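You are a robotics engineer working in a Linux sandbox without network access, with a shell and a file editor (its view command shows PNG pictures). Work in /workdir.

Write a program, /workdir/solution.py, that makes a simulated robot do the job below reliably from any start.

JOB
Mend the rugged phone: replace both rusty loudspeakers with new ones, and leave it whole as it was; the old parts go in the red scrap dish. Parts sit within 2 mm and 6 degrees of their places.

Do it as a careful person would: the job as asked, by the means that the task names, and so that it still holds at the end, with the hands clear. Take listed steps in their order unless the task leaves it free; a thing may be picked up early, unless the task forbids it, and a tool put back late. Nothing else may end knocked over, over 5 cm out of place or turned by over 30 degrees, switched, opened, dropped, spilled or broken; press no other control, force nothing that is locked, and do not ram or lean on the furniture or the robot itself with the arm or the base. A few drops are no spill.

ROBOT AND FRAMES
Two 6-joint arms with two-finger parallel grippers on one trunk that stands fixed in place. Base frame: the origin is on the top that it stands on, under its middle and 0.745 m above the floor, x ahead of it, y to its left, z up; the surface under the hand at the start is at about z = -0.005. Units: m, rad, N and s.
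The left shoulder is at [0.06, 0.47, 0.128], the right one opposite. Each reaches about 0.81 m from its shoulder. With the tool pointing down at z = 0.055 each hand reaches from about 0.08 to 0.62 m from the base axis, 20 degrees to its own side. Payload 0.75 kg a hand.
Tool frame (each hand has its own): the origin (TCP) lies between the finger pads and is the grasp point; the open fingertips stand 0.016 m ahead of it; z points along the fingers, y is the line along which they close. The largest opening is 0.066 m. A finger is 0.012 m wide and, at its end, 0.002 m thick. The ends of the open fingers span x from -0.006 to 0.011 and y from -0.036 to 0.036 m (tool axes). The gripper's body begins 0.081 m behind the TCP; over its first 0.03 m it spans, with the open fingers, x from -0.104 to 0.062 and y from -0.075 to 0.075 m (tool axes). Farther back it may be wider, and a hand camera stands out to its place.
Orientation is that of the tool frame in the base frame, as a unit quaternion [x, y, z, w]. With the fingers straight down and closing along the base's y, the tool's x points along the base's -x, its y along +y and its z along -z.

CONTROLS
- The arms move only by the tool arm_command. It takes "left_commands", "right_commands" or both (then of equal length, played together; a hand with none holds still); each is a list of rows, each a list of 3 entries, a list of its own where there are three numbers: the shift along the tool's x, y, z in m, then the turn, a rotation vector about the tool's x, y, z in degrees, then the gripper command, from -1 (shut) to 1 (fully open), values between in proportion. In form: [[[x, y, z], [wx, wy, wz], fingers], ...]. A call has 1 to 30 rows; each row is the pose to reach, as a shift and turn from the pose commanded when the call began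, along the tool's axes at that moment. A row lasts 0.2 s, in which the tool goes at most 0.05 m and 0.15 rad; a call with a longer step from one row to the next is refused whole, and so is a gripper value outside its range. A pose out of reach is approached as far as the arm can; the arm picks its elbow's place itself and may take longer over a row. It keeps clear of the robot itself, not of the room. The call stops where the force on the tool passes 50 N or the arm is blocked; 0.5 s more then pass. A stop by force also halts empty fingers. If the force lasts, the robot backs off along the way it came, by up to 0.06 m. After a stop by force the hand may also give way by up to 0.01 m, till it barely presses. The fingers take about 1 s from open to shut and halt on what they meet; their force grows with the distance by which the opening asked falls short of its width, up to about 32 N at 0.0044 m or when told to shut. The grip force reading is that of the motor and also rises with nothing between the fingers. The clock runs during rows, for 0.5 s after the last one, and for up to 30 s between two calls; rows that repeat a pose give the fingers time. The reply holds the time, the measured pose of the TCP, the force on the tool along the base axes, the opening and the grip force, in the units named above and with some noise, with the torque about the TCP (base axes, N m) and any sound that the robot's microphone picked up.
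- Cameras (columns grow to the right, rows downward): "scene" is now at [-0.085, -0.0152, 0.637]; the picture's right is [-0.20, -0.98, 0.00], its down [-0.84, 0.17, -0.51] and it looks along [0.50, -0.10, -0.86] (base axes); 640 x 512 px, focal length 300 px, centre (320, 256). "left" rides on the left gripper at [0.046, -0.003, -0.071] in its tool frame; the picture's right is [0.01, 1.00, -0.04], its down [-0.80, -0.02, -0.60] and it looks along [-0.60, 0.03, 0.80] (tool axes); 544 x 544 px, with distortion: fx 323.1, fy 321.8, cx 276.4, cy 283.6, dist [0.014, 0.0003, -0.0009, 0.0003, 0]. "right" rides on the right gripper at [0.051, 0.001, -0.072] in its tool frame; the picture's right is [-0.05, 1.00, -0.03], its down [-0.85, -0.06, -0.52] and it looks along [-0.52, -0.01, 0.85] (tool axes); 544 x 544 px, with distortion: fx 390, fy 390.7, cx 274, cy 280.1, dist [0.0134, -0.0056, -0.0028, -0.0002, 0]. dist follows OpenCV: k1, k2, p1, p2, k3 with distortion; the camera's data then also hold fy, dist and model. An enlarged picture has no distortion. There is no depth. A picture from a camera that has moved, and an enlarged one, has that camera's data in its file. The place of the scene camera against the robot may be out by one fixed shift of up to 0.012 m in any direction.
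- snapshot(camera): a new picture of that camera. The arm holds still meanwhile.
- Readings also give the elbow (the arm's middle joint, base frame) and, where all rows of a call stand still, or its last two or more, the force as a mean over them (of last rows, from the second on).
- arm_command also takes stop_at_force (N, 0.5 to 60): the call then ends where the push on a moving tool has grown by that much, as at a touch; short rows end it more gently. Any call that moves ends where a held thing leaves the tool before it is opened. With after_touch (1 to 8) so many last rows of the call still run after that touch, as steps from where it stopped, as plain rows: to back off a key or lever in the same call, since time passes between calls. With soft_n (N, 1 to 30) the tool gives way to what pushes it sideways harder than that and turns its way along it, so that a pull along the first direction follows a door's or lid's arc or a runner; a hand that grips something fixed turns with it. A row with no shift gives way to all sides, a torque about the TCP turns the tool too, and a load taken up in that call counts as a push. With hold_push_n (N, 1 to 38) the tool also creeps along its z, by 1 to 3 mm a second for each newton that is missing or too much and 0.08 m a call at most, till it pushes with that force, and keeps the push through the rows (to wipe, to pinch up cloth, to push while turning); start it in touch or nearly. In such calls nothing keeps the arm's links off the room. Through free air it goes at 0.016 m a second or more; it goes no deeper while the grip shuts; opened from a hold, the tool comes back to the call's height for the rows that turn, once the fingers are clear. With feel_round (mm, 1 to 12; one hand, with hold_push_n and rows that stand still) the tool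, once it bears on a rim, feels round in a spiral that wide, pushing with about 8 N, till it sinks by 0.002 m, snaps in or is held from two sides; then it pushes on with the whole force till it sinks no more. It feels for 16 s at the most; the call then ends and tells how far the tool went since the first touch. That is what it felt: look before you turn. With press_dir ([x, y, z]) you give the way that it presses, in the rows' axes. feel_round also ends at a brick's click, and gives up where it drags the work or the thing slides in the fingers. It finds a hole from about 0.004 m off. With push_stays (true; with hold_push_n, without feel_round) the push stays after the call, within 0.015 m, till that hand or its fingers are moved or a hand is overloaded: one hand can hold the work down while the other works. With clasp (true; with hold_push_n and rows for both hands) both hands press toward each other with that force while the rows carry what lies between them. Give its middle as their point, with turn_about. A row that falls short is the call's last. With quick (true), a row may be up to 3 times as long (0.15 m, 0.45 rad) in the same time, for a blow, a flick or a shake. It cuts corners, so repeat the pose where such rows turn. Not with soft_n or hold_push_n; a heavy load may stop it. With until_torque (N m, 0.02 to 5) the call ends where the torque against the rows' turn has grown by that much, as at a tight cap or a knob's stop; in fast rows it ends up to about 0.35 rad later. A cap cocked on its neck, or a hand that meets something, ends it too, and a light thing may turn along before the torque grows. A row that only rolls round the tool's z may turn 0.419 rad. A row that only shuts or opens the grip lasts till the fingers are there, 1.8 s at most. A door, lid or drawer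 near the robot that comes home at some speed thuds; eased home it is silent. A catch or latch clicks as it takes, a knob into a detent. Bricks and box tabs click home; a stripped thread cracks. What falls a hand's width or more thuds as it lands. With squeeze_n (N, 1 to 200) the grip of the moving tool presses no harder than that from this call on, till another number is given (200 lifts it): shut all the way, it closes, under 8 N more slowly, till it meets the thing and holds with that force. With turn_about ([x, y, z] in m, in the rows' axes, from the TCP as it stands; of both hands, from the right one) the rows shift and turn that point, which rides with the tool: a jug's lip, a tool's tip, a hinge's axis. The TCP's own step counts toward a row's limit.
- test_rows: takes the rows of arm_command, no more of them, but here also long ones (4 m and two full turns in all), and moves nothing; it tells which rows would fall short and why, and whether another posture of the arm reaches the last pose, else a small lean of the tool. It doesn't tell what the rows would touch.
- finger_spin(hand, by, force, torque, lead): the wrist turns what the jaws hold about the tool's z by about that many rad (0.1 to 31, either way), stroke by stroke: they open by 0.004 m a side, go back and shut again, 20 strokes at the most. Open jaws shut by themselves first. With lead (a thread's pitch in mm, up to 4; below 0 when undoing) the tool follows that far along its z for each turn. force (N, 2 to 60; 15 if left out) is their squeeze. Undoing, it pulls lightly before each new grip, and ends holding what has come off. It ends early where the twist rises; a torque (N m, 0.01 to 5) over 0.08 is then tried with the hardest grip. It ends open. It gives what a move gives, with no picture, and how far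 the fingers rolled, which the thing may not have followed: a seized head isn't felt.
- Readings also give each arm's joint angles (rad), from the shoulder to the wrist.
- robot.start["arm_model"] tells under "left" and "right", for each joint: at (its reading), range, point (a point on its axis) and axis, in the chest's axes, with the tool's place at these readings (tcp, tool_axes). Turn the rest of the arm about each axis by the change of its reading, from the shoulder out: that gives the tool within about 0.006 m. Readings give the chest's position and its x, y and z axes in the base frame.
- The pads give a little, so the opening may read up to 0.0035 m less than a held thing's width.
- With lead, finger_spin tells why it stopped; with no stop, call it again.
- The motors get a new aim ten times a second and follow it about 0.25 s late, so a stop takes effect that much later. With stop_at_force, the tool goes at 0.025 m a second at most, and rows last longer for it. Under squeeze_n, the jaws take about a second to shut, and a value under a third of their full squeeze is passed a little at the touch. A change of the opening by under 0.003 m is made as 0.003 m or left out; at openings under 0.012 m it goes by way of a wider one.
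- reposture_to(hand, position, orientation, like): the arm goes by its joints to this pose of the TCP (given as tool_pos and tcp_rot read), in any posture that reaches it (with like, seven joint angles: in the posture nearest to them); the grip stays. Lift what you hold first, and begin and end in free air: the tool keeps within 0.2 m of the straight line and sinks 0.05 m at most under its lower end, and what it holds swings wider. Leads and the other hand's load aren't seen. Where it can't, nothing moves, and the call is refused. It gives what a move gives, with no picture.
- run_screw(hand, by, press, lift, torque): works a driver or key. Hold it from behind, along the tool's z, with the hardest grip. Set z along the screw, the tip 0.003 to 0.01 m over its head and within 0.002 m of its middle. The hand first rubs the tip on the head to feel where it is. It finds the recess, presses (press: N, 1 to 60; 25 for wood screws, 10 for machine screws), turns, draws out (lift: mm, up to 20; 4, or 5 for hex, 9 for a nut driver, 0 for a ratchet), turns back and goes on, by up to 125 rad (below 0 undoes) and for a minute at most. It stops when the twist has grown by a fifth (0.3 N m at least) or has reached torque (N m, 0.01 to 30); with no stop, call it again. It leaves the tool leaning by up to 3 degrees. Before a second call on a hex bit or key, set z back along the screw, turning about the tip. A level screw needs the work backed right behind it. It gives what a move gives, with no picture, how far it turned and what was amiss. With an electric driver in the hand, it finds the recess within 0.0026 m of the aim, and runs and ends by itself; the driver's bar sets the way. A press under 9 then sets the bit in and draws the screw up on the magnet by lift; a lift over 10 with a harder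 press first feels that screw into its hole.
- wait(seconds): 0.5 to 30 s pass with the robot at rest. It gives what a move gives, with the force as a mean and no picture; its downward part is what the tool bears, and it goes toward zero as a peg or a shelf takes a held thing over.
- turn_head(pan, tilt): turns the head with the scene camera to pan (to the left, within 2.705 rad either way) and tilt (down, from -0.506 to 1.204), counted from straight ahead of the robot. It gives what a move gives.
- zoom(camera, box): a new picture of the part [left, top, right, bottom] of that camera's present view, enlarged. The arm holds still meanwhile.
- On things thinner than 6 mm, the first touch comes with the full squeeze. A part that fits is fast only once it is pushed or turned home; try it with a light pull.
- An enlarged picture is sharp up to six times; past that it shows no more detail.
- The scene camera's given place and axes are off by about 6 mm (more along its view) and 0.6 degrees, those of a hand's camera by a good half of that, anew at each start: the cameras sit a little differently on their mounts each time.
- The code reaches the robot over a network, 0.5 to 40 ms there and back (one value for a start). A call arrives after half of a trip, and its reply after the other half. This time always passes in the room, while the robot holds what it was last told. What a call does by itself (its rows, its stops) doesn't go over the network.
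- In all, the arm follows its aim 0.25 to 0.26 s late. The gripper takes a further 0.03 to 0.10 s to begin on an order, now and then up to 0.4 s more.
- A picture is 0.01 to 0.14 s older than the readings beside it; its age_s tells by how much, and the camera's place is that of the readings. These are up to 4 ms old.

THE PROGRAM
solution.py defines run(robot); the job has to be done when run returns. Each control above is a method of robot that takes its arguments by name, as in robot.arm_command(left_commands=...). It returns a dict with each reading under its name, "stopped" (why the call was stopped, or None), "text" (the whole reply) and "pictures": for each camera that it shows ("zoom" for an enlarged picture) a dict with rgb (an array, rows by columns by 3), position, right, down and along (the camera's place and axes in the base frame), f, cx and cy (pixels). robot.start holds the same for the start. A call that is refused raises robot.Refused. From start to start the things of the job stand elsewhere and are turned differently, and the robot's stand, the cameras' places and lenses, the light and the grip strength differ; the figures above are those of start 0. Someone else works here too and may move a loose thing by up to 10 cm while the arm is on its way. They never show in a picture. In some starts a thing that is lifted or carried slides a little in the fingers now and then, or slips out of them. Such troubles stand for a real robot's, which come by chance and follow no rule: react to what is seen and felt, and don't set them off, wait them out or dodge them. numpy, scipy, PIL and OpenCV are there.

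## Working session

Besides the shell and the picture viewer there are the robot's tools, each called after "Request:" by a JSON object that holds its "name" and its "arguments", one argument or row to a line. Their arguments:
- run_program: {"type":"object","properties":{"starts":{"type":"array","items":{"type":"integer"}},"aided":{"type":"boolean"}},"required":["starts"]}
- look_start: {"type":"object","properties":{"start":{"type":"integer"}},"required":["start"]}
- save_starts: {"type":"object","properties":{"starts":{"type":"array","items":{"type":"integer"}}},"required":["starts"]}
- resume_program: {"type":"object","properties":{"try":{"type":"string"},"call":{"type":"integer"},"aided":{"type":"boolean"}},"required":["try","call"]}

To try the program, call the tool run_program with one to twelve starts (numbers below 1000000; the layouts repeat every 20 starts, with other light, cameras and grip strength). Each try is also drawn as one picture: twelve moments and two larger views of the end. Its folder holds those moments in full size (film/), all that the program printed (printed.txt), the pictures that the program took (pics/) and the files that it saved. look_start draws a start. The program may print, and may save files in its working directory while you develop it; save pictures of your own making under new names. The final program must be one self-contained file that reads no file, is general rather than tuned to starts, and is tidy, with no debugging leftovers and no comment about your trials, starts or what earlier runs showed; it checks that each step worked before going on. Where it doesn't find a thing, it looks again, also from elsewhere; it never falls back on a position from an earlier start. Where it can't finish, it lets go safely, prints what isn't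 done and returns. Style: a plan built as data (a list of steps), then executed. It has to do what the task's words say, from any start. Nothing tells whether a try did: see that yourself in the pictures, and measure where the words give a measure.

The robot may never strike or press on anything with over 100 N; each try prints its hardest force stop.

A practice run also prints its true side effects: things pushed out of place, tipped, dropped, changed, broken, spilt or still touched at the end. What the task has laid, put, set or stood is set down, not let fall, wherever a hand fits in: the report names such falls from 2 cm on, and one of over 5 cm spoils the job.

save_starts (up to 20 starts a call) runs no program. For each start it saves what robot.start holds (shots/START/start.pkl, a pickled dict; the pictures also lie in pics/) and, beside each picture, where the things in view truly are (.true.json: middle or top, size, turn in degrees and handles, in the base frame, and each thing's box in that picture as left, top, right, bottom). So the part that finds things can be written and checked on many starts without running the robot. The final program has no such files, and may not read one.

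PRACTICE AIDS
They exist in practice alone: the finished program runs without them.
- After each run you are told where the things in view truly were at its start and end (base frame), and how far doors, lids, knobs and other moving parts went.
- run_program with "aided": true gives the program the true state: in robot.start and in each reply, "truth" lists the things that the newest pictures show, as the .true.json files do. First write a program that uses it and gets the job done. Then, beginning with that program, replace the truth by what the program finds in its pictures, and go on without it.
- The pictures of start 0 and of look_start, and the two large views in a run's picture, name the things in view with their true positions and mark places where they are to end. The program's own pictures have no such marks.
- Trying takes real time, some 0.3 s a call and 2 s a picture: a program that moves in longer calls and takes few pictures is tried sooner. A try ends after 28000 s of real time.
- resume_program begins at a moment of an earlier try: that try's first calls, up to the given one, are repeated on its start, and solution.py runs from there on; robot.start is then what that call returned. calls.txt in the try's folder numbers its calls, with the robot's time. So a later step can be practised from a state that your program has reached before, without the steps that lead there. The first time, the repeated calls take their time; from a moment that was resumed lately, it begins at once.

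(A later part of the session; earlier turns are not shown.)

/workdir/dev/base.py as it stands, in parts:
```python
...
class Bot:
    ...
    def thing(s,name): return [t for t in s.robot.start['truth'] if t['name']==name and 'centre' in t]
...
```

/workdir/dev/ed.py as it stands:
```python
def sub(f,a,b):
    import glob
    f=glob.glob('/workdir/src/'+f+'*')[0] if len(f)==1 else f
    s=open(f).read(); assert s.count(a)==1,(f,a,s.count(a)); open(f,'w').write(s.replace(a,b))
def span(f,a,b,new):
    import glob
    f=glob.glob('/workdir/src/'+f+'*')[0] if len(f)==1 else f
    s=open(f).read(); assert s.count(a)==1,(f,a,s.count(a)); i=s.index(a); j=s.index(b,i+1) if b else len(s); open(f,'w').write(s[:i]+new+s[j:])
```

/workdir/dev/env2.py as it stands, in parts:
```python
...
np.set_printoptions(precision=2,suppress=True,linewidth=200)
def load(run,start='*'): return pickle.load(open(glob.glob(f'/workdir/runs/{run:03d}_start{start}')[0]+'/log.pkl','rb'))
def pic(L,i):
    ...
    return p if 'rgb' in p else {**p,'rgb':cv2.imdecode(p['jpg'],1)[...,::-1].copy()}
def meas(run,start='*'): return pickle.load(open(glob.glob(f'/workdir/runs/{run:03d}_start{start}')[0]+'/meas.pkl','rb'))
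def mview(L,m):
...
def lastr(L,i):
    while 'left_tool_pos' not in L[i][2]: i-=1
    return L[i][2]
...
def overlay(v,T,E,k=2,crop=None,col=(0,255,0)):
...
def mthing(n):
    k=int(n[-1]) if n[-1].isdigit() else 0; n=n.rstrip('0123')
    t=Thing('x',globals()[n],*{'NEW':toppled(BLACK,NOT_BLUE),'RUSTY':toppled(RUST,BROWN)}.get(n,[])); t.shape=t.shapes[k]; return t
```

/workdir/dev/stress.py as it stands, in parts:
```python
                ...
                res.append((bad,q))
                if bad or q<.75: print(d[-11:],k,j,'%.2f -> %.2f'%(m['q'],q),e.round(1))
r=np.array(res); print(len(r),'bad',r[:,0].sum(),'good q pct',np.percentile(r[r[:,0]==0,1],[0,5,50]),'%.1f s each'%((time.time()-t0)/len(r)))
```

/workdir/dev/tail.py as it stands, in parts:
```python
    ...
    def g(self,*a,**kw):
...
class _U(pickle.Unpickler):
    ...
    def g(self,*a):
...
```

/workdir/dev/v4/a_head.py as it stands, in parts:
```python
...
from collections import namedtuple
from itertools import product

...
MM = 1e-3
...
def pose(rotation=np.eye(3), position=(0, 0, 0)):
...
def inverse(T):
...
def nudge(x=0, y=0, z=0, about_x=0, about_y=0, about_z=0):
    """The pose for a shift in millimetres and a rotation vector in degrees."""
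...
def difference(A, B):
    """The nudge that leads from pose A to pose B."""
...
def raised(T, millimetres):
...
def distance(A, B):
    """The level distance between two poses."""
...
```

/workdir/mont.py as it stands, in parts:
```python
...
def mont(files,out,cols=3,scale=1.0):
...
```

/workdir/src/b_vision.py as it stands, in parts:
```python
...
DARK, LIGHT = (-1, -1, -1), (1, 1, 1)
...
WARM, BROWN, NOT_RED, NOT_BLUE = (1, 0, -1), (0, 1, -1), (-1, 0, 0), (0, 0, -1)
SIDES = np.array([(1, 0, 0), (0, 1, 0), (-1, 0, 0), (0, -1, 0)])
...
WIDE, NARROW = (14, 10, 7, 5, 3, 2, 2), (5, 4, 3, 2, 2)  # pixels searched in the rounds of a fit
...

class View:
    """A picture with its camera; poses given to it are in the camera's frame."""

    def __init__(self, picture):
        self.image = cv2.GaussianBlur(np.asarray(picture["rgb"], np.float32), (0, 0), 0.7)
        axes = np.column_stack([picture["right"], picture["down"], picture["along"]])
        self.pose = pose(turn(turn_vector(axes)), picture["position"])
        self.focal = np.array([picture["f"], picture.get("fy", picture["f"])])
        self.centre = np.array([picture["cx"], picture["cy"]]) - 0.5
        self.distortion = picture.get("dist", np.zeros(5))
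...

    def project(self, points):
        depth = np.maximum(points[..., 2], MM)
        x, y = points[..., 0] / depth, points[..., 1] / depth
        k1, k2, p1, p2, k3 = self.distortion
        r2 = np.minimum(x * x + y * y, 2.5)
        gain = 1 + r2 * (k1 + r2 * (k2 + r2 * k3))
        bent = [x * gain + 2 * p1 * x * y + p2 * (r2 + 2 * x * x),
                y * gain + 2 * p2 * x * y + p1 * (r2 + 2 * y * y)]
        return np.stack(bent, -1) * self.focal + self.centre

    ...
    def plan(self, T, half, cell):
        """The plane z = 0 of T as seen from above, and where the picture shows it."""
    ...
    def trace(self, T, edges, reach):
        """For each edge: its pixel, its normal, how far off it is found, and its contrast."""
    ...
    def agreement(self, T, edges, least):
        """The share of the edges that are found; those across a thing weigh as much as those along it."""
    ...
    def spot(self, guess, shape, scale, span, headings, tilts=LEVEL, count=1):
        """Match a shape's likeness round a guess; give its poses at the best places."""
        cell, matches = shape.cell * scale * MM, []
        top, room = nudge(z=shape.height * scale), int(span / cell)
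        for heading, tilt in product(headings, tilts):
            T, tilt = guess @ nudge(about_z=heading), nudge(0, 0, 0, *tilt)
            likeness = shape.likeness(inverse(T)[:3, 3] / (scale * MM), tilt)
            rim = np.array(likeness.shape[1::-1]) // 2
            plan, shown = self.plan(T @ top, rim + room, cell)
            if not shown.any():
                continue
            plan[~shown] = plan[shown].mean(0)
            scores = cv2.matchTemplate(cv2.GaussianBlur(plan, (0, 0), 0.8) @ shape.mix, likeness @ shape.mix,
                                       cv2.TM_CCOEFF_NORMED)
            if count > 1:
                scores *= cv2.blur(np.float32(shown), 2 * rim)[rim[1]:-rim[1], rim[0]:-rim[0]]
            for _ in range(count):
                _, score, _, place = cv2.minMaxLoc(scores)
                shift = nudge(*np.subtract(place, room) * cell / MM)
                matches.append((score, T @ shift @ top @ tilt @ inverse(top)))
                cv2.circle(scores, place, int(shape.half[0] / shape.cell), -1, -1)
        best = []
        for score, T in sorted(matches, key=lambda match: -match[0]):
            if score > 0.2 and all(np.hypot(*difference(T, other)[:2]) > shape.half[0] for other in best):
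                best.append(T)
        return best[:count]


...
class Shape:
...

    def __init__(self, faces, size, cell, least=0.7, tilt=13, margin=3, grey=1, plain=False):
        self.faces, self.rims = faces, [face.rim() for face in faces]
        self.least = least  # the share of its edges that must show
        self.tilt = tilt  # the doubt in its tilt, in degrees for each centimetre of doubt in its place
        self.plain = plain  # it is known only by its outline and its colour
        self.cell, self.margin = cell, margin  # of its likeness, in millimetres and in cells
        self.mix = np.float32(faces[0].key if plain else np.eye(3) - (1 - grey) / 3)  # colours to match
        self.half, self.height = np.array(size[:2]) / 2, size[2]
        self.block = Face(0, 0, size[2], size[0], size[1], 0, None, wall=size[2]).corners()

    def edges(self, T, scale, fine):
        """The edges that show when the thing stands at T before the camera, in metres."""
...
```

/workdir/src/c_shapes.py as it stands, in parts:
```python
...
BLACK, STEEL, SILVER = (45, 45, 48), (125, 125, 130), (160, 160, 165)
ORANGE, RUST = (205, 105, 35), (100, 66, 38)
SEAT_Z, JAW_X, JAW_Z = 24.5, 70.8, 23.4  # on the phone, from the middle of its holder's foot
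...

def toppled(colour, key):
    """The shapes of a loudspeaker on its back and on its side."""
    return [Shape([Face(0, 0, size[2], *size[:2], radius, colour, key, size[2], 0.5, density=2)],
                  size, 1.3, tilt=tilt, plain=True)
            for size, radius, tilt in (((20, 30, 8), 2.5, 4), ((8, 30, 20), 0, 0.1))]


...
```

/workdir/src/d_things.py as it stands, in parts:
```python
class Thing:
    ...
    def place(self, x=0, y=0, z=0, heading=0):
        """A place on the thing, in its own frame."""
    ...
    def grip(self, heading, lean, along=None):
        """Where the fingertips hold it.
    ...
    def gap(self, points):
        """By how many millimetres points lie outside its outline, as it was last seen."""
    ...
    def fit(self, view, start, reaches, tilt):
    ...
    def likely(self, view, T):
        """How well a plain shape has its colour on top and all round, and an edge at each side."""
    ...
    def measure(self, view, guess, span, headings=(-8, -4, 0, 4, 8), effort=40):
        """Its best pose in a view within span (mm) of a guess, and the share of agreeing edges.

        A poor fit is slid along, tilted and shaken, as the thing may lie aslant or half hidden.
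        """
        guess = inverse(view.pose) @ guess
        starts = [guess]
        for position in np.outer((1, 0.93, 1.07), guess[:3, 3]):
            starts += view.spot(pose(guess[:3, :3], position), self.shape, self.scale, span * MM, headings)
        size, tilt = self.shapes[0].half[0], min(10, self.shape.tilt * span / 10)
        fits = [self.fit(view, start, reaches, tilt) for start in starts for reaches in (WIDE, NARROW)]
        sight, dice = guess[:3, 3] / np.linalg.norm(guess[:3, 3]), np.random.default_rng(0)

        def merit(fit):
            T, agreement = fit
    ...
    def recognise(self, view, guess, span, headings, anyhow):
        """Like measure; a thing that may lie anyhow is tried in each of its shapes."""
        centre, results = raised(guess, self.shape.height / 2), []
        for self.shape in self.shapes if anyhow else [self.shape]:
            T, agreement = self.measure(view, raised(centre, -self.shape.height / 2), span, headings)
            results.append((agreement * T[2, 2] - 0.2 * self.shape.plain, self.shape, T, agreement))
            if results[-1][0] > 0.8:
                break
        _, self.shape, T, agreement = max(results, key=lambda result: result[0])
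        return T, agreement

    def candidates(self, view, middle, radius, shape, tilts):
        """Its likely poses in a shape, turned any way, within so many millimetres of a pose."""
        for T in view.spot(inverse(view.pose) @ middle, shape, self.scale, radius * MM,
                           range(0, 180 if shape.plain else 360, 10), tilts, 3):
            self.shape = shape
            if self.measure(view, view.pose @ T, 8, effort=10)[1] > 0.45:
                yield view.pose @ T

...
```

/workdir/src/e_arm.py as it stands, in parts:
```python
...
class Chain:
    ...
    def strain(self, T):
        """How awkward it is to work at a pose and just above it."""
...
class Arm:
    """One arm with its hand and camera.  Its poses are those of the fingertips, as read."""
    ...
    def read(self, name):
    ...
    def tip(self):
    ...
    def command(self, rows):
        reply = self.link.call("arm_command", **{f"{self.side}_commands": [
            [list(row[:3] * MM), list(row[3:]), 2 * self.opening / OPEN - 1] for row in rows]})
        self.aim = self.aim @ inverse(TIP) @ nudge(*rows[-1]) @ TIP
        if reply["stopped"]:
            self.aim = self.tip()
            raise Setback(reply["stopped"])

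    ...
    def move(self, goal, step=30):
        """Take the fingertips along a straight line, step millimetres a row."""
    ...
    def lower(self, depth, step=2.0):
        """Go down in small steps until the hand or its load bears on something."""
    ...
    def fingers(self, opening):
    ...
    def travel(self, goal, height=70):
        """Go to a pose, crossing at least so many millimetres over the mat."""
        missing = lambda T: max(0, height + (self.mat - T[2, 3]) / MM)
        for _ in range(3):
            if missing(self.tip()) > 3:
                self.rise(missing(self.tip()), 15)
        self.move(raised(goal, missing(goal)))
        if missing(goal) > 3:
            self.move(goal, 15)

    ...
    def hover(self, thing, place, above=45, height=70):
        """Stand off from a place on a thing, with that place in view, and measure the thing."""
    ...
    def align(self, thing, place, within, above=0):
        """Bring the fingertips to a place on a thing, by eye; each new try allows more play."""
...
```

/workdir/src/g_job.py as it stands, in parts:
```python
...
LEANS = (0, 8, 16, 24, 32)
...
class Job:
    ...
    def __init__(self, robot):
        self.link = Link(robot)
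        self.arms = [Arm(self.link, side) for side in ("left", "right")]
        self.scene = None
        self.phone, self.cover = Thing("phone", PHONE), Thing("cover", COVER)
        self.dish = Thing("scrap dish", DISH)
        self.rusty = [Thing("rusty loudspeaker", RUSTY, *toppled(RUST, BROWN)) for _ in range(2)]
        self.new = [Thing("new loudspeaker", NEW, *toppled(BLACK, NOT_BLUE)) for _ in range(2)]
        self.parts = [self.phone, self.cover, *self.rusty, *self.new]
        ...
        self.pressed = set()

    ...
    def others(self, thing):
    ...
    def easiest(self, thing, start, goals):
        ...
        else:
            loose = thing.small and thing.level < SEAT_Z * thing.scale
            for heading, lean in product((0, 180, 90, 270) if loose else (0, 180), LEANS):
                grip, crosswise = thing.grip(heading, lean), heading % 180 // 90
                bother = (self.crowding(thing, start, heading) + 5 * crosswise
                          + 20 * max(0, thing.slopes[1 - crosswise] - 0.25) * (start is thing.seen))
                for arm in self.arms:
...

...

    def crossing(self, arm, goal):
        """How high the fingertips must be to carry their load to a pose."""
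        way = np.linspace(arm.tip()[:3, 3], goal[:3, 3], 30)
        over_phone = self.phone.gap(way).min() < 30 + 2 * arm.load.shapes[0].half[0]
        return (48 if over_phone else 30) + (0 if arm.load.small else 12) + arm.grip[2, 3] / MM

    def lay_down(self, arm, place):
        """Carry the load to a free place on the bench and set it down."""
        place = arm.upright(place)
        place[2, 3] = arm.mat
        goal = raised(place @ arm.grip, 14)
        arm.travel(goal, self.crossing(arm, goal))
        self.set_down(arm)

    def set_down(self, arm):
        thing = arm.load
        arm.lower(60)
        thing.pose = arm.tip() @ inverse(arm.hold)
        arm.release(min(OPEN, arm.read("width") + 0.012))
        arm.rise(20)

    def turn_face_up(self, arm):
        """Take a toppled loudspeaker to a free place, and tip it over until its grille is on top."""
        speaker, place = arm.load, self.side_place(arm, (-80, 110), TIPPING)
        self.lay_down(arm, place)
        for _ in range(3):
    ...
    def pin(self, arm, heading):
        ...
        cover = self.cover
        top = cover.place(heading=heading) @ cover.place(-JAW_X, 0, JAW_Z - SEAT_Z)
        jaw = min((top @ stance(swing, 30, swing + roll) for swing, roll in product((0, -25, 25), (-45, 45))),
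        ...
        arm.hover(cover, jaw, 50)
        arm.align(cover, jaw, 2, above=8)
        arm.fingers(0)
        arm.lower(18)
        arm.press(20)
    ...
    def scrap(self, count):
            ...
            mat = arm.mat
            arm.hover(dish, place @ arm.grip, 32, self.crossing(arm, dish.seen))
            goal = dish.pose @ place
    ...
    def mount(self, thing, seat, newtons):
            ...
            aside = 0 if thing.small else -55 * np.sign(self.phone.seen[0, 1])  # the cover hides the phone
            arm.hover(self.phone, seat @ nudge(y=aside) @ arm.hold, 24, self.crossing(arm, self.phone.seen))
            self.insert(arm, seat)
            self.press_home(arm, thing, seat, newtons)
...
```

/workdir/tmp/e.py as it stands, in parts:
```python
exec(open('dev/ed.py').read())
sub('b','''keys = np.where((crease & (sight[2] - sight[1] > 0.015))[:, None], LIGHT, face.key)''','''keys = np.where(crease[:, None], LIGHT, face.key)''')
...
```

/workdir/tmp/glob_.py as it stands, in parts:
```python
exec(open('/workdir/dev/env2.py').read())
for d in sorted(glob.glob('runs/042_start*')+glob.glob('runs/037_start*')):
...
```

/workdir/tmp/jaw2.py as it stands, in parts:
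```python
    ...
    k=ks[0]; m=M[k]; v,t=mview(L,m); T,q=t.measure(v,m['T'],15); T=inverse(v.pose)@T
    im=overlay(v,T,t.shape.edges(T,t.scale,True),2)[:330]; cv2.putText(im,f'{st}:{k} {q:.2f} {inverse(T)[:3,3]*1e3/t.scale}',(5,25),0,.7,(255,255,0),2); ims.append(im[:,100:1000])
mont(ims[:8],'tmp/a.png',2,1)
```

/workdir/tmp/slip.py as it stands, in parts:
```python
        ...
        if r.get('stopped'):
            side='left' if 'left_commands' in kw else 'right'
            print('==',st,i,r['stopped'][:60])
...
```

View /workdir/tmp/a.png

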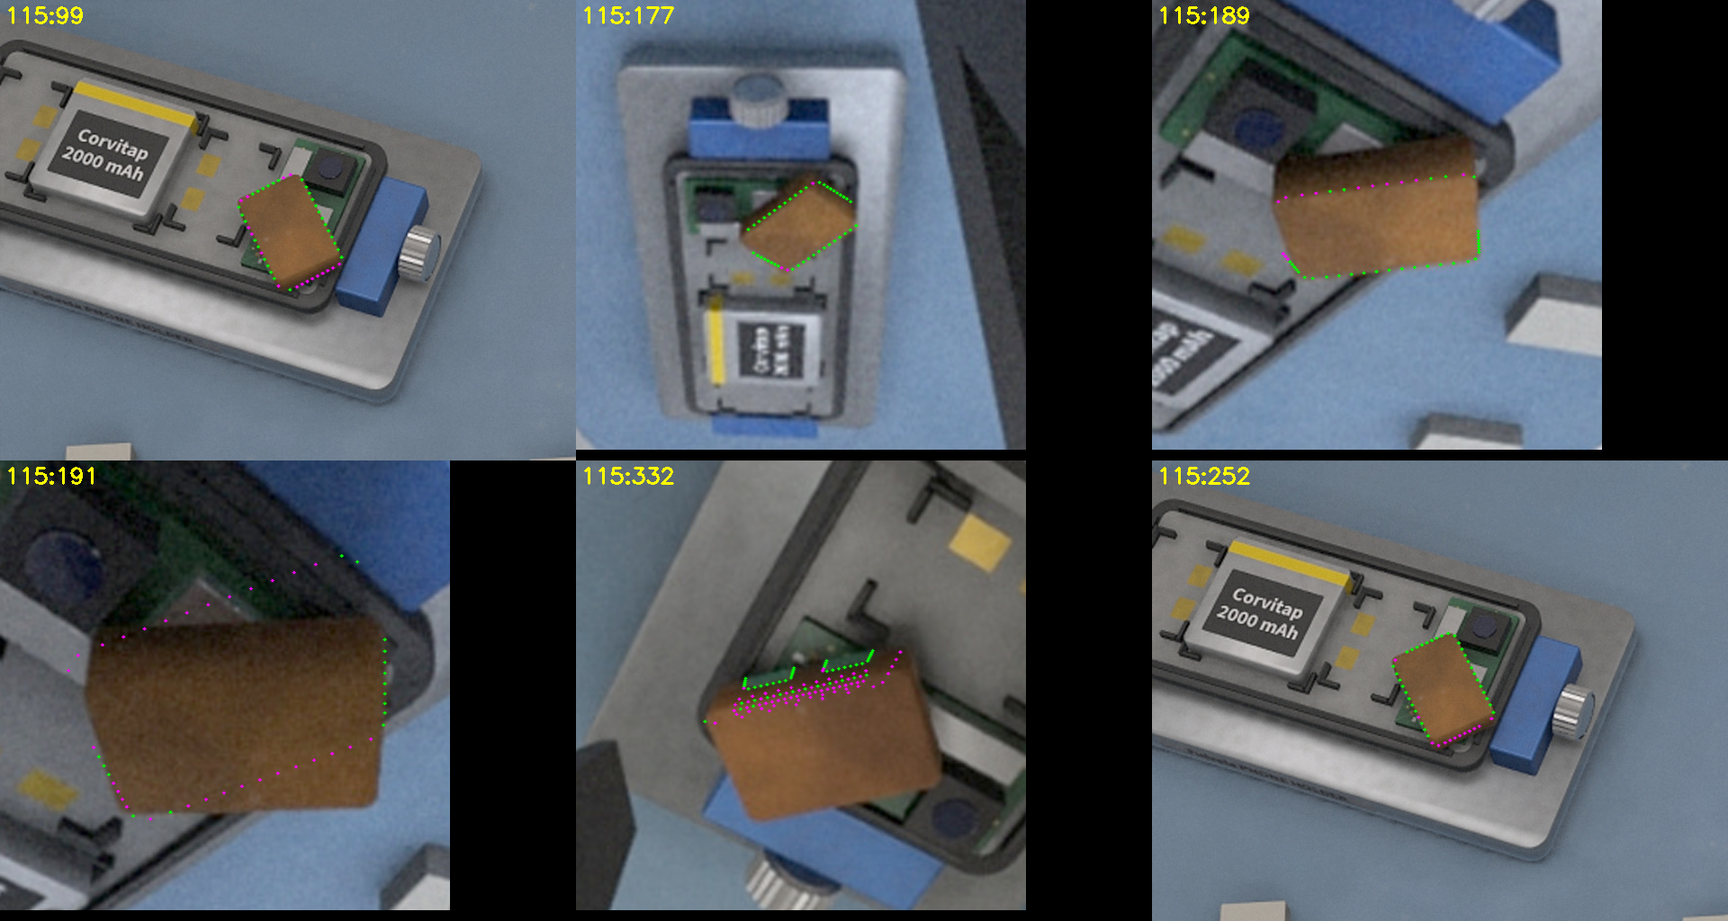

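```bash
cd /workdir && cat > tmp/slips.py <<'E'
exec(open('/workdir/dev/env2.py').read())
import subprocess
for f in subprocess.getoutput('grep -l "left the tool" runs/0[345]*/trace.txt').split():
    d=os.path.dirname(f); L=pickle.load(open(d+'/log.pkl','rb')); M=pickle.load(open(d+'/meas.pkl','rb'))
    for i,(c,kw,R) in enumerate(L):
        if R.get('stopped') and 'left the tool' in R['stopped']:
            s='left' if 'left_commands' in kw else 'right'; P=lastr(L,i-1); rows=kw[s+'_commands']; row=int(R['stopped'].split('row ')[1].split()[0]) if 'row ' in R['stopped'] else 0
            sp=np.linalg.norm(np.subtract(rows[max(0,row-3)][0],rows[max(0,row-4)][0]))*1e3
            nm=[m for m in M if m['idx']<i][-1]['shape']
            nx=[m for m in M if m['idx']>i and m['shape'].startswith(nm) and m['q']>.7 and L[m['idx']][1].get('camera')!='scene' and m['span']>=10][:1]
            print(d[5:],i,s,nm,'row',row,'/',len(rows),'mm/row %.0f'%sp,'from',(np.array(P[s+'_tool_pos'])*1e3).round(),'stop',(np.array(R[s+'_tool_pos'])*1e3).round(),[(m['shape'],(m['T'][:3,3]*1e3).round(),round(float(m['T'][2,2]),2)) for m in nx])
E
python3 tmp/slips.py
```

```text
032_start3 128 right RUSTY row 6 / 7 mm/row 28 from [197.  20.  71.] stop [ 271. -107.   70.] []
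032_start5 76 right RUSTY row 6 / 6 mm/row 2 from [361.  93.  43.] stop [362.  93.  58.] [('RUSTY', array([363.,  93.,  23.]), 1.0)]
032_start5 198 right NEW row 6 / 6 mm/row 25 from [ 281. -154.   56.] stop [200. -59.  58.] [('NEW', array([197., -64.,   6.]), 1.0)]
032_start5 305 right NEW row 4 / 18 mm/row 4 from [ 213. -135.   58.] stop [ 213. -123.   58.] [('NEW', array([ 210., -138.,   10.]), 1.0)]
032_start5 376 left OPEN_PHONE row 4 / 4 mm/row 6 from [342.  37.  73.] stop [330.  28.  62.] []
036_start10 374 left COVER row 5 / 5 mm/row 12 from [244. 412.  30.] stop [243. 412.  79.] [('COVER', array([272., 440.,   1.]), 1.0)]
036_start6 247 right RUSTY row 11 / 14 mm/row 19 from [239.  33.  74.] stop [ 271. -168.   74.] [('RUSTY', array([ 256., -120.,    7.]), 1.0)]
037_start23 364 left NEW row 7 / 16 mm/row 9 from [194.  -4.  73.] stop [237.  37.  72.] [('NEW', array([216.,  21.,   7.]), 1.0)]
041_start28 33 left COVER row 3 / 3 mm/row 0 from [270.  92.  72.] stop [270.  94.  87.] [('COVER', array([270., 109.,  32.]), 1.0)]
042_start100 202 right RUSTY row 5 / 8 mm/row 26 from [166. -42.  48.] stop [ 146. -151.   50.] [('RUSTY', array([148., -92.,  13.]), 0.99)]
042_start107 220 right NEW row 5 / 21 mm/row 5 from [ 340. -114.   76.] stop [ 325. -104.   76.] [('NEW', array([ 333., -113.,   10.]), 1.0)]
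045_start108 406 left COVER row 6 / 6 mm/row 2 from [296. 337.  20.] stop [294. 338.  31.] [('COVER', array([329., 367.,  -0.]), 1.0)]
045_start109 380 right NEW row 17 / 17 mm/row 4 from [200. -59.  53.] stop [241.  -5.  55.] [('NEW', array([237., -10.,   2.]), 1.0)]
045_start115 129 left RUSTY row 5 / 8 mm/row 26 from [244. 202.  70.] stop [237.  98.  70.] [('RUSTY1', array([226., 131.,  13.]), 0.95)]
045_start116 153 left RUSTY row 7 / 7 mm/row 27 from [352. 120.  75.] stop [262. -16.  75.] [('RUSTY', array([256., -11.,   4.]), 1.0)]
```

```bash
cd /workdir && for s in 109 117; do W=420 ./tr 45 $s | sed -n '1,/== scrap/p' | grep "pull\|grasp\|press\|lower\|SETB\|heard"; done; W=200 ./tr 45 111 | grep -B12 -A3 SETBACK | grep -v "scene"
```

```text
31 grasp w 0.0575 of 59.5 hold [-0.2 -0.8 0 -0.2 0 0 ] head 0 lean 24 q [0.9 0.1 2.2 0.5 0.6 -1. ]
35 pull False 48.5/-7 48.5/-8 48.5/-9 48.5/-5
48 lower 53.8/11 53.7/16 53.6/16
52 press 53.6/15 53.6/16 53.5/20 52.7/21
75 pull False 48.5/-10 48.5/-9 48.5/-9 48.4/-10 48.4/-13 48.4/-12 48.5/-13 48.5/-16 48.5/-18 48.5/-18 48.6/-21 48.7/-19 48.7/-22 48.8/-21 49.0/-21 49.0/-25 49.1/-23 49.3/-25 49.3/-24 49.4/-25 49.8/-25 50.1/-24 48.6/-1
75 SETBACK the cover does not come off
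99 grasp w 0.0575 of 59.4 hold [0.2 -1. 0.1 0.3 0.3 0 ] head 0 lean 24 q [ 0.9 0.1 2.1 0.5 0.6 -1. ]
103 pull False 47.9/-4 48.0/-9 48.0/-8 47.9/3
117 lower 49.5/2 45.9/2 44.5/2 42.0/3 42.0/5 42.0/6
122 press 41.8/8 41.8/11 41.7/14 41.6/17 41.5/21
124 !! ['heard: pop'] 
124 pull True 47.8/-2 50.5/-2
147 lower 36.4/2 34.0/2 32.9/3 30.7/2 28.8/2 26.8/2 25.1/2 22.5/3 20.5/2 18.4/3 17.5/2 16.2/6 15.4/10 15.2/14
29 grasp w 0.0555 of 57.1 hold [0.3 0 -0.1 0 0.1 0.2] head 0 lean 24 q [ 1. 0.3 1.9 0.3 0.6 -0.4]
33 pull False 49.9/-3 50.0/-8 50.0/-7 49.9/1
43 lower 50.7/5 50.7/8 50.6/11
48 press 50.6/9 50.5/11 50.4/15 50.4/19 50.4/22
71 pull False 49.8/-6 49.8/-10 49.8/-6 49.9/-9 49.9/-11 49.9/-15 49.9/-15 49.9/-18 50.0/-18 50.0/-16 50.0/-17 50.0/-18 50.1/-18 50.2/-18 50.3/-20 50.4/-17 50.6/-19 50.9/-18 51.0/-24 51.0/-22 51.2/-24 51.3/-22 49.8/-7
71 SETBACK the cover does not come off
98 grasp w 0.0555 of 57.0 hold [0.7 -0.5 0.8 0.1 0.3 -0.1] head 0 lean 30 q [ 1. 0.3 2. 0.4 0.5 -0.6]
102 pull False 49.7/-4 49.7/-5 49.7/-6 49.7/-1
111 lower 50.5/7 50.5/7 50.5/10
116 press 50.5/10 50.5/12 50.4/16 50.4/19 50.2/22
139 pull False 49.6/-1 49.7/-6 49.7/-6 49.7/-5 49.7/-11 49.7/-8 49.7/-6 49.8/-11 49.8/-15 49.8/-16 49.8/-12 49.9/-14 50.0/-19 50.2/-18 50.2/-19 50.4/-18 50.8/-19 51.3/-20 51.2/-19 51.3/-23 52.5/-26 52.6/-26 50.4/-6
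139 SETBACK the cover does not come off
167 grasp w 0.0555 of 57.1 hold [-0.4 -0.4 0.2 0 -0.1 0.3] head 0 lean 30 q [1. 0.3 1.9 0.4 0.5 -0.6]
171 pull False 50.1/-4 50.1/-10 50.1/-12 50.1/0
182 lower 49.6/5 49.4/8 49.3/9
186 !! ['heard: pop'] 
189 press 49.3/11 41.8/11 41.9/11 41.8/15 41.8/18 41.8/20 41.7/23
189 pull True 
211 lower 38.5/2 35.8/3 34.6/3 32.0/3 30.1/2 28.2/2 26.1/4 24.2/2 22.3/2 20.4/2 18.4/3 17.0/5 16.7/8
29 m14 left COVER 1.0 [0.2 -0.5 0.1 -0.1 0 0 ]
32 settle 2 [-0.5 -0.3 -0.1] [0 0 0.1]
33 m15 left COVER 1.0 [0.5 0.1 0.5 0.1 -0.1 -0.1]
34 grasp w 0.0576 of 60.9 hold [0.6 -0.7 0.4 0 0.1 0 ] head 0 lean 30 q [ 0.9 0.6 1.3 0.3 0.7 -0.6]
38 pull False 47.5/-6 47.5/-11 47.4/-11 47.4/2
38 - pin right 180
40 m16 right COVER 1.0 [-10.8 -20.1 -9.1 0 -2.2 -0.2]
44 settle 3 [0 0 1.5] [-0.5 -0.3 0.3]
45 m17 right COVER 0.91 [-0.5 -0.1 4.2 -0.1 0.3 0.2]
49 lower 52.9/8 52.8/9 52.7/12
53 press 52.7/13 52.7/14 52.6/18 52.6/23
74 !! [] stopped in row 2 (left hand): the arm was blocked; the commanded pose is now the measured one
74 SETBACK stopped in row 2 (left hand): the arm was blocked; the commanded pose is now the measured one
80 == open_phone
84 resize 1.0529
--
101 m22 left COVER 1.0 [0.2 -0.9 -0.7 0 0.1 -0.1]
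102 grasp w 0.0576 of 61.0 hold [0 0.7 -0.1 -0.2 -0.2 -0.2] head 0 lean 30 q [ 0.9 0.7 1.3 0.3 0.8 -0.6]
106 pull False 48.2/-5 48.2/-7 48.2/-10 48.2/-2
106 - pin right 180
109 m23 right COVER 0.97 [-10.8 -19.9 -4.5 -0.2 -0.2 -0.6]
116 settle 6 [-0.1 0.5 1.5] [-0.5 -0.2 0.7]
117 m24 right COVER 0.92 [-0.6 -0.7 4.7 0.1 0.2 0.3]
118 settle 1 [-1.5 0.5 -0.5] [-0.2 -0.1 -0.3]
119 m25 right COVER 0.89 [-0.1 0.1 -0.1 0 0 0 ]
123 lower 53.0/7 53.0/9 53.0/9
128 press 52.9/10 52.9/13 52.8/16 52.8/19 52.8/23
148 !! [] stopped in row 2 (left hand): the arm was blocked; the commanded pose is now the measured one
148 SETBACK stopped in row 2 (left hand): the arm was blocked; the commanded pose is now the measured one
154 == open_phone
158 resize 1.0522
```

```bash
cd /workdir && cat > tmp/pin.py <<'E'
exec(open('/workdir/dev/env2.py').read())
import re
for d in sorted(sum([glob.glob(f'runs/{int(r):03d}_start*') for r in sys.argv[1:]],[])):
    tr=open(d+'/trace.txt').read().split('\n')
    if not any('- pin' in l for l in tr): continue
    L=pickle.load(open(d+'/log.pkl','rb')); M=pickle.load(open(d+'/meas.pkl','rb'))
    class Lk: pass
    for n,l in enumerate(tr):
        if '- pin' in l:
            side=l.split()[3]; lk=Lk(); lk.readings=L[0][2]; arm=Arm(lk,side)
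            lo=[x for x in tr[n:] if ' lower ' in x][0]; pr=[x for x in tr[n:] if ' press ' in x][0]; pu=[x for x in tr[n:] if ' pull ' in x or 'SETB' in x][0]
            m=[m for m in M if m['idx']<int(lo.split()[0])][-1]; out=[]
            for i in (m['idx'],m['idx']+1,int(lo.split()[0]),int(pr.split()[0])):
                lk.readings=lastr(L,i); out.append(((inverse(m['T'])@arm.tip())[:3,3]*1e3/m['scale']+(0,0,24.5)).round(1))
            print(d[5:],*out,(inverse(m['T'])@arm.tip())[:3,2],(inverse(m['T'])@arm.tip())[:3,1],pu.split()[1:3],len(pu.split())-3)
E
python3 tmp/pin.py 37 42 45
```

```text
037_start14 [-69.5  -0.8  31.6] [-69.6   0.4  37.2] [-70.1   1.8  27.5] [-70.1   2.   27.2] [ 0.51  0.01 -0.86] [-0.61  0.71 -0.36] ['pull', 'True'] 5
037_start15 [72.   0.9 31.4] [69.3  2.8 33.5] [68.3  2.9 32.3] [73.1  3.2 26.3] [-0.49  0.02 -0.87] [ 0.61 -0.7  -0.36] ['pull', 'True'] 2
037_start17 [71.4 -0.7 32.2] [71.8 -0.3 32.2] [70.9  1.4 25.7] [71.1  1.4 25.5] [-0.51  0.01 -0.86] [-0.61 -0.71  0.35] ['pull', 'True'] 9
037_start19 [70.8 -0.2 30.7] [68.  -1.5 35.9] [67.3 -2.3 33.8] [67.7 -2.8 33.3] [-0.51 -0.01 -0.86] [-0.6  -0.71  0.36] ['pull', 'False'] 17
037_start19 [69.9 -0.9 32.9] [70.3  1.7 33.1] [69.   1.8 26. ] [69.   1.5 25.3] [-0.51 -0.   -0.86] [-0.61 -0.7   0.36] ['pull', 'True'] 4
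037_start23 [71.5  1.  31.8] [67.8 -5.5 36.1] [67.5 -5.2 36. ] [71.2 -8.2 26.9] [-0.49 -0.02 -0.87] [-0.61 -0.71  0.36] ['pull', 'True'] 1
042_start100 [68.5 -0.5 32.4] [67.   2.7 36.2] [67.   2.9 36.2] [75.2  3.7 26.4] [-0.47  0.01 -0.88] [ 0.63 -0.7  -0.35] ['pull', 'True'] 2
042_start102 [71.6  0.3 29.8] [68.7  0.1 37.1] [70.3  0.2 27.2] [70.4  0.3 27.2] [-0.53  0.   -0.85] [-0.6  -0.71  0.38] ['pull', 'True'] 5
045_start108 [70.7 -0.2 31. ] [70.   0.4 32.6] [68.5  1.2 25.8] [69.5  1.4 25.4] [-0.5   0.   -0.86] [-0.61 -0.71  0.36] ['pull', 'True'] 2
045_start109 [70.4  2.4 30.7] [63.4 -9.4 38.3] [63.2 -9.4 38.1] [64.3 -9.9 37.3] [-0.51 -0.02 -0.86] [-0.6  -0.71  0.37] ['pull', 'False'] 23
045_start109 [70.1  1.4 31.8] [69.4  0.7 35.4] [69.4  1.  26.8] [69.8  0.5 26.4] [-0.51 -0.   -0.86] [-0.61 -0.7   0.37] ['pull', 'True'] 2
045_start111 [71.6 -0.2 28.8] [66.7 -0.1 38. ] [66.6 -0.  37.9] [66.6 -0.1 37.8] [-0.52  0.01 -0.85] [-0.61 -0.71  0.36] ['SETBACK', 'stopped'] 17
045_start111 [70.3 -1.4 30.6] [66.4 -2.7 38.4] [66.2 -2.5 38.4] [66.1 -2.6 38.2] [-0.53  0.02 -0.85] [-0.6  -0.72  0.35] ['SETBACK', 'stopped'] 17
045_start111 [-70.9  -0.5  29.4] [-65.4  -5.4  39.3] [-65.5  -5.4  39.2] [-69.   -6.1  36.9] [ 0.51 -0.01 -0.86] [-0.6   0.7  -0.37] ['pull', 'True'] 3
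045_start112 [70.1 -0.7 31.1] [66.3 -1.9 35.9] [66.4 -1.9 35.4] [78.5 -6.  24.1] [-0.47 -0.02 -0.88] [-0.61 -0.71  0.34] ['pull', 'True'] 6
045_start114 [71.5 -0.1 31.2] [68.8 -1.1 37. ] [68.7 -0.4 32.2] [71.7 -2.1 26.5] [-0.51  0.01 -0.86] [-0.61 -0.72  0.34] ['pull', 'True'] 2
045_start116 [71.9  1.5 30.9] [70.3  0.6 33.9] [69.8  1.3 26.5] [70.5  0.1 26. ] [-0.51 -0.   -0.86] [-0.61 -0.7   0.36] ['pull', 'True'] 1
045_start117 [70.9 -0.  30.8] [66.8 -2.8 35.5] [66.7 -2.7 35.4] [67.  -2.8 35.2] [-0.51 -0.   -0.86] [-0.61 -0.71  0.36] ['pull', 'False'] 23
045_start117 [70.   0.6 32. ] [67.1 -1.1 35.3] [67.  -0.9 35.2] [67.4 -1.  34.9] [-0.51 -0.   -0.86] [-0.6  -0.71  0.36] ['pull', 'False'] 23
045_start117 [69.9 -1.  31.4] [68.8  1.6 34.7] [68.3  2.1 34.2] [71.9  0.2 26.4] [-0.51  0.   -0.86] [-0.61 -0.7   0.36] ['pull', 'True'] 0
045_start119 [68.5 -0.5 34. ] [67.6 -1.2 34.8] [67.5 -0.9 33.6] [73.4 -3.4 25.6] [-0.5  -0.02 -0.87] [-0.6  -0.71  0.36] ['pull', 'True'] 1
```

```bash
cd /workdir; python3 - <<'E'
exec(open('dev/ed.py').read())
sub('g','cover.place(-JAW_X, 0, JAW_Z - SEAT_Z)','cover.place(-JAW_X - 1.2, 0, JAW_Z - SEAT_Z)')
sub('g','''        arm.align(cover, jaw, 2, above=8)
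        arm.fingers(0)
        arm.lower(18)''','''        arm.align(cover, jaw, 1.5, above=18)  # the fingers shut clear of the cover
        arm.fingers(0)
        arm.lower(30)''')
sub('e','''        self.move(raised(goal, missing(goal)))
''','''        self.move(raised(goal, missing(goal)), 10 if self.load else 30)
''')
span('g','    def crossing(self','    def lay_down','''    def crossing(self, arm, goal):
        """How high the fingertips must be to carry their load to a pose."""
        way = np.linspace(arm.tip()[:3, 3], goal[:3, 3], 30)
        over_phone = self.phone.gap(way).min() < 30 + 2 * arm.load.shapes[0].half[0]
        return (48 if over_phone else 30) + (0 if arm.load.small else 12) + arm.grip[2, 3] / MM

    def set_out(self, arm, goal):
        """Start toward a pose, keeping a small load off other things; give the height for the rest."""
        room, ends = self.scene.room(self.others(arm.load)), np.array([arm.tip(), goal])

        def cost(spot):
            ways = np.linspace(spot, ends[:, :3, 3], 25)
            clutter = np.clip(1 - room(ways.reshape(-1, 3)) / 25, 0, 1).reshape(-1, 2)
            return (np.linalg.norm(ways[-1] - spot, axis=1) @ (1 + 6 * clutter.mean(0)) + 0.2 * clutter[0, 0]
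                    + sum(arm.chain.strain(pose(end[:3, :3], spot)) for end in ends) / 100)

        if arm.load.small and distance(*ends) > 0.04:
            x, y, z = ends[:, :3, 3].T
            spots = product(np.linspace(0.15, x.max(), 15), np.linspace(*y, 15), [z.min()])
            spot = min(map(np.array, spots), key=cost)
            for end in ends if cost(spot) < np.inf else []:
                arm.travel(pose(end[:3, :3], np.r_[spot[:2], arm.mat + self.crossing(arm, goal) * MM]), 0)
        return self.crossing(arm, goal)

''')
sub('g','arm.travel(goal, self.crossing(arm, goal))','arm.travel(goal, self.set_out(arm, goal))')
sub('g','32, self.crossing(arm, dish.seen))','32, self.set_out(arm, dish.seen @ place @ arm.grip))')
sub('g','''            arm.hover(self.phone, seat @ nudge(y=aside) @ arm.hold, 24, self.crossing(arm, self.phone.seen))
''','''            place = seat @ nudge(y=aside) @ arm.hold
            arm.hover(self.phone, place, 24, self.set_out(arm, self.phone.seen @ place))
''')
E
grep -n "def travel" -A12 src/e_arm.py
```

```text
289:    def travel(self, goal, height=70):
290-        """Go to a pose, crossing at least so many millimetres over the mat."""
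291-        missing = lambda T: max(0, height + (self.mat - T[2, 3]) / MM)
292-        for _ in range(3):
293-            if missing(self.tip()) > 3:
294-                self.rise(missing(self.tip()), 15)
295-        self.move(raised(goal, missing(goal)), 10 if self.load else 30)
296-        if missing(goal) > 3:
297-            self.move(goal, 15)
298-
299-    def parked(self):
300-        return np.abs(difference(self.home, self.tip())).max() < 15
301-
```

```bash
cd /workdir && python3 - <<'E'
exec(open('dev/ed.py').read())
sub('g','''            for end in ends if cost(spot) < np.inf else []:
                arm.travel(pose(end[:3, :3], np.r_[spot[:2], arm.mat + self.crossing(arm, goal) * MM]), 0)
''','''            height = self.crossing(arm, pose(position=spot))
            for end in ends if cost(spot) < np.inf else []:
                arm.travel(pose(end[:3, :3], (*spot[:2], arm.mat + height * MM)), height)
''')
sub('g','''            loose = thing.small and thing.level < SEAT_Z * thing.scale
            for heading, lean in product((0, 180, 90, 270) if loose else (0, 180), LEANS):''',
'''            for heading, lean in product((0, 180, 90, 270) if thing.small else (0, 180), LEANS):''')
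sub('g','+ 5 * crosswise\n','+ (5 + thing.level / 5) * crosswise\n')
sub('a','from itertools import product','from copy import copy\nfrom itertools import product')
sub('b','''class View:
''','''def rustiness(image):
    """A grey picture that is light where this one is rust brown, whether lit or shaded."""
    red, green, blue = np.log(image + 10).transpose(2, 0, 1)
    brown = np.minimum(1.3 * (red - green) - 0.3 * (green - blue), green - blue)
    return np.dstack([cv2.GaussianBlur(np.clip(600 * brown - 40, 0, 100), (0, 0), 0.7)] * 3)


class View:
''')
sub('b','''    def project(self, points):''','''    def filtered(self, change):
        view = copy(self)
        view.image = change(self.image)
        return view

    def project(self, points):''')
sub('b','grey=1, plain=False):','grey=1, plain=False,\n                 filter=np.asarray):')
sub('b','''        self.cell, self.margin =''','''        self.filter = filter  # makes it stand out in a picture
        self.cell, self.margin =''')
sub('c','def toppled(colour, key):','def toppled(colour, key, **options):')
sub('c','tilt=tilt, plain=True)','tilt=tilt, plain=True, **options)')
sub('g','toppled(RUST, BROWN)','toppled(STEEL, LIGHT, filter=rustiness)')
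sub('dev/env2.py','toppled(RUST,BROWN)','toppled(STEEL, LIGHT, filter=rustiness)')
sub('d','''        guess = inverse(view.pose) @ guess
        starts''','''        view, guess = view.filtered(self.shape.filter), inverse(view.pose) @ guess
        starts''')
sub('d','''        for T in view.spot(inverse(view.pose) @ middle, shape, self.scale, radius * MM,
                           range(0, 180 if shape.plain else 360, 10), tilts, 3):''','''        for T in view.filtered(shape.filter).spot(inverse(view.pose) @ middle, shape, self.scale, radius * MM,
                                                  range(0, 180 if shape.plain else 360, 10), tilts, 3):''')
E
cat > tmp/pl.py <<'E'
exec(open('/workdir/dev/env2.py').read())
ims=[]
for a in sys.argv[1:]:
    run,st,ks=a.split(':'); L=load(int(run),st); M=meas(int(run),st)
    for k in map(int,ks.split(',')):
        m=M[k]; v,t=mview(L,m); T,q=t.measure(v,m['guess'],m['span'],*m['a'][:1]); print(st,k,m['shape'],'%.2f -> %.2f'%(m['q'],q),(T[:3,3]*1e3).round(1),T[:3,2],round(np.degrees(np.arctan2(T[1,0],T[0,0]))))
        T=inverse(v.pose)@T; f=v.filtered(t.shape.filter); f.rgb=(.5*v.rgb+.9*f.image if t.shape.filter is rustiness else v.rgb); sm=v.focal[0]<500
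        im=overlay(f,T,t.shape.edges(T,t.scale,True),2,400); cv2.putText(im,f'{st}:{k} {q:.2f}',(5,25),0,.8,(255,255,0),2); ims.append(im)
mont(ims,'tmp/a.png',4,.9)
E
python3 tmp/pl.py 45:115:99,100,177,189,190,191,333,334
```

```text
115 99 RUSTY1 0.20 -> 0.86 [213.1 130.   16.1] [-0.11 -0.16  0.98] 123
115 100 RUSTY2 0.00 -> 0.00 [220.6 134.3  -6.2] [-0. -0.  1.] 120
115 177 RUSTY1 0.83 -> 1.00 [226.  128.6  14.3] [-0.09 -0.04  1.  ] 117
115 189 RUSTY1 0.71 -> 0.81 [214.1 121.4  26.3] [-0.03  0.05  1.  ] 120
115 190 RUSTY2 0.08 -> 0.92 [209.3 129.4  12.5] [ 0.04 -0.01  1.  ] 123
115 191 RUSTY1 0.09 -> 0.92 [215.4 120.   27.2] [-0.03  0.03  1.  ] 120
115 333 RUSTY1 0.00 -> 0.00 [220.3 142.1  47.2] [0.2  0.08 0.98] 128
115 334 RUSTY2 0.00 -> 0.00 [222.4 130.4  18.7] [0.03 0.06 1.  ] 109
```

View /workdir/tmp/a.png

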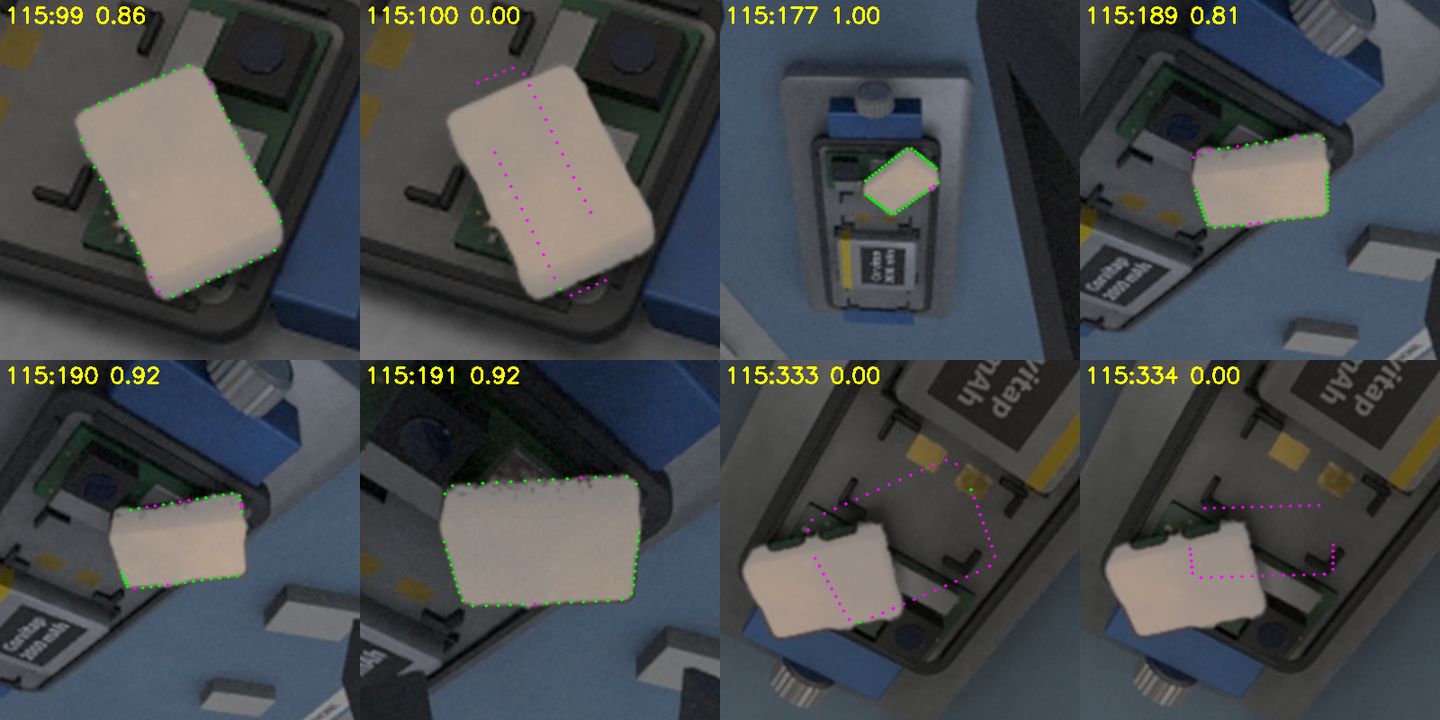

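```bash
cd /workdir && cat > tmp/q.py <<'E'
exec(open('/workdir/dev/env2.py').read())
L=load(45,115); M=meas(45,115); m=M[333]; v,t=mview(L,m); v=v.filtered(t.shape.filter); g=inverse(v.pose)@m['guess']
for r in (1,.93,1.07):
  for s in v.spot(pose(g[:3,:3],g[:3,3]*r),t.shape,t.scale,.035,range(-16,17,4)):
    T,q=v.fit(s,lambda T,f:t.shape.edges(T,t.scale,f),(10,10,15,10,10,10),WIDE,.7); E=t.shape.edges(T,t.scale,True)
    print(difference(g,s),difference(g,T),q,[round(v.agreement(T,E[E[:,6:9]@o>.7],0),2) for o in SIDES],t.likely(v,T), -T[:3, 2] @ T[:3, 3] / np.linalg.norm(T[:3, 3]))
print(g,m['span'])
E
python3 tmp/q.py
```

```text
[-17.64 -21.63   0.     0.    -0.   -16.  ] [-17.64 -21.63   0.     0.    -0.   -16.  ] 6.76136363179203e-10 [np.float64(0.0), np.float64(0.0), np.float64(0.0), np.float64(0.0)] 0.0 0.8622960045169233
[-25.06 -27.34   9.74   0.    -0.   -16.  ] [-25.06 -27.34   9.74   0.    -0.   -16.  ] 6.76136363179203e-10 [np.float64(0.0), np.float64(0.0), np.float64(0.0), np.float64(0.0)] 0.0 0.8199625288543281
[ 20.02  27.51  -9.74   0.    -0.   -16.  ] [ 20.02  27.51  -9.74   0.    -0.   -16.  ] 6.76136363179203e-10 [np.float64(0.0), np.float64(0.0), np.float64(0.0), np.float64(0.0)] 0.0 0.9449600502426165
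[[-0.02 -1.    0.01 -0.  ]
 [-0.85  0.03  0.52 -0.02]
 [-0.52  0.   -0.85  0.15]
 [ 0.    0.    0.    1.  ]] 35
```

```bash
cd /workdir && python3 - <<'E'
exec(open('dev/ed.py').read())
sub('b','''            scores = cv2.matchTemplate(cv2.GaussianBlur(plan, (0, 0), 0.8) @ shape.mix, likeness @ shape.mix,
                                       cv2.TM_CCOEFF_NORMED)
''','''            plan = cv2.GaussianBlur(plan, (0, 0), 0.8)
            plan[::2] += 4  # faint stripes keep blank areas from matching
            scores = cv2.matchTemplate(plan @ shape.mix, likeness @ shape.mix, cv2.TM_CCOEFF_NORMED)
''')
sub('d','''        centre, results = raised(guess, self.shape.height / 2), []
''','''        known, centre, results = self.shape, raised(guess, self.shape.height / 2), []
''')
sub('d','''            results.append((agreement * T[2, 2] - 0.2 * self.shape.plain, self.shape, T, agreement))
            if results[-1][0] > 0.8:''','''            doubt = self.shape.plain * (0.2 if self.shape is known else 0.35)
            results.append((agreement * T[2, 2] - doubt, self.shape, T, agreement))
            if results[-1][0] > 0.8:''')
E
python3 tmp/pl.py 45:115:99,177,189,191,333,334 41:37:299,305,312,315,318,360,405,416,418,419,422,460
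```

```text
115 99 RUSTY1 0.20 -> 0.86 [213.1 130.   16.1] [-0.11 -0.16  0.98] 123
115 177 RUSTY1 0.83 -> 1.00 [226.1 129.   14. ] [-0.1  -0.04  0.99] 116
115 189 RUSTY1 0.71 -> 0.84 [214.1 120.8  26.7] [-0.    0.06  1.  ] 122
115 191 RUSTY1 0.09 -> 0.92 [215.4 120.   27.2] [-0.03  0.03  1.  ] 120
115 333 RUSTY1 0.00 -> 0.73 [210.1 119.4  29.5] [ 0.18 -0.2   0.96] 118
115 334 RUSTY2 0.00 -> 0.19 [210.6 115.4  18.3] [0.01 0.05 1.  ] 107
37 299 NEW2 0.60 -> 0.64 [ 311.6 -291.7  -68.4] [ 0.01 -0.01  1.  ] 168
37 305 NEW2 0.00 -> 0.00 [ 270.  -262.2   -6.5] [ 0. -0.  1.] 169
37 312 NEW2 0.90 -> 0.90 [ 270.6 -266.3    3.5] [0.02 0.   1.  ] 168
37 315 NEW2 0.85 -> 0.90 [ 262.  -247.8   -2.4] [ 0. -0.  1.] 169
37 318 NEW2 0.51 -> 0.51 [ 266.  -249.5   -0.9] [-0.01 -0.01  1.  ] 159
37 360 NEW2 0.70 -> 0.82 [ 264.4 -249.1   -0.4] [ 0.01 -0.    1.  ] 169
37 405 NEW2 0.82 -> 0.82 [ 265.9 -246.5   -1.3] [-0.    0.01  1.  ] 168
37 416 NEW2 0.72 -> 0.74 [ 264.7 -248.     0.5] [0.01 0.01 1.  ] 170
37 418 NEW1 0.99 -> 0.99 [ 280.6 -419.4   19.3] [ 0.08 -0.05  1.  ] -48
37 419 NEW2 0.83 -> 0.80 [ 283.2 -422.     9.6] [0. 0. 1.] -47
37 422 NEW2 0.56 -> 0.49 [ 281.5 -406.4   -6.7] [0.02 0.02 1.  ] -45
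37 460 NEW2 0.51 -> 0.44 [ 282.1 -404.4   -6.1] [ 0. -0.  1.] 135
```

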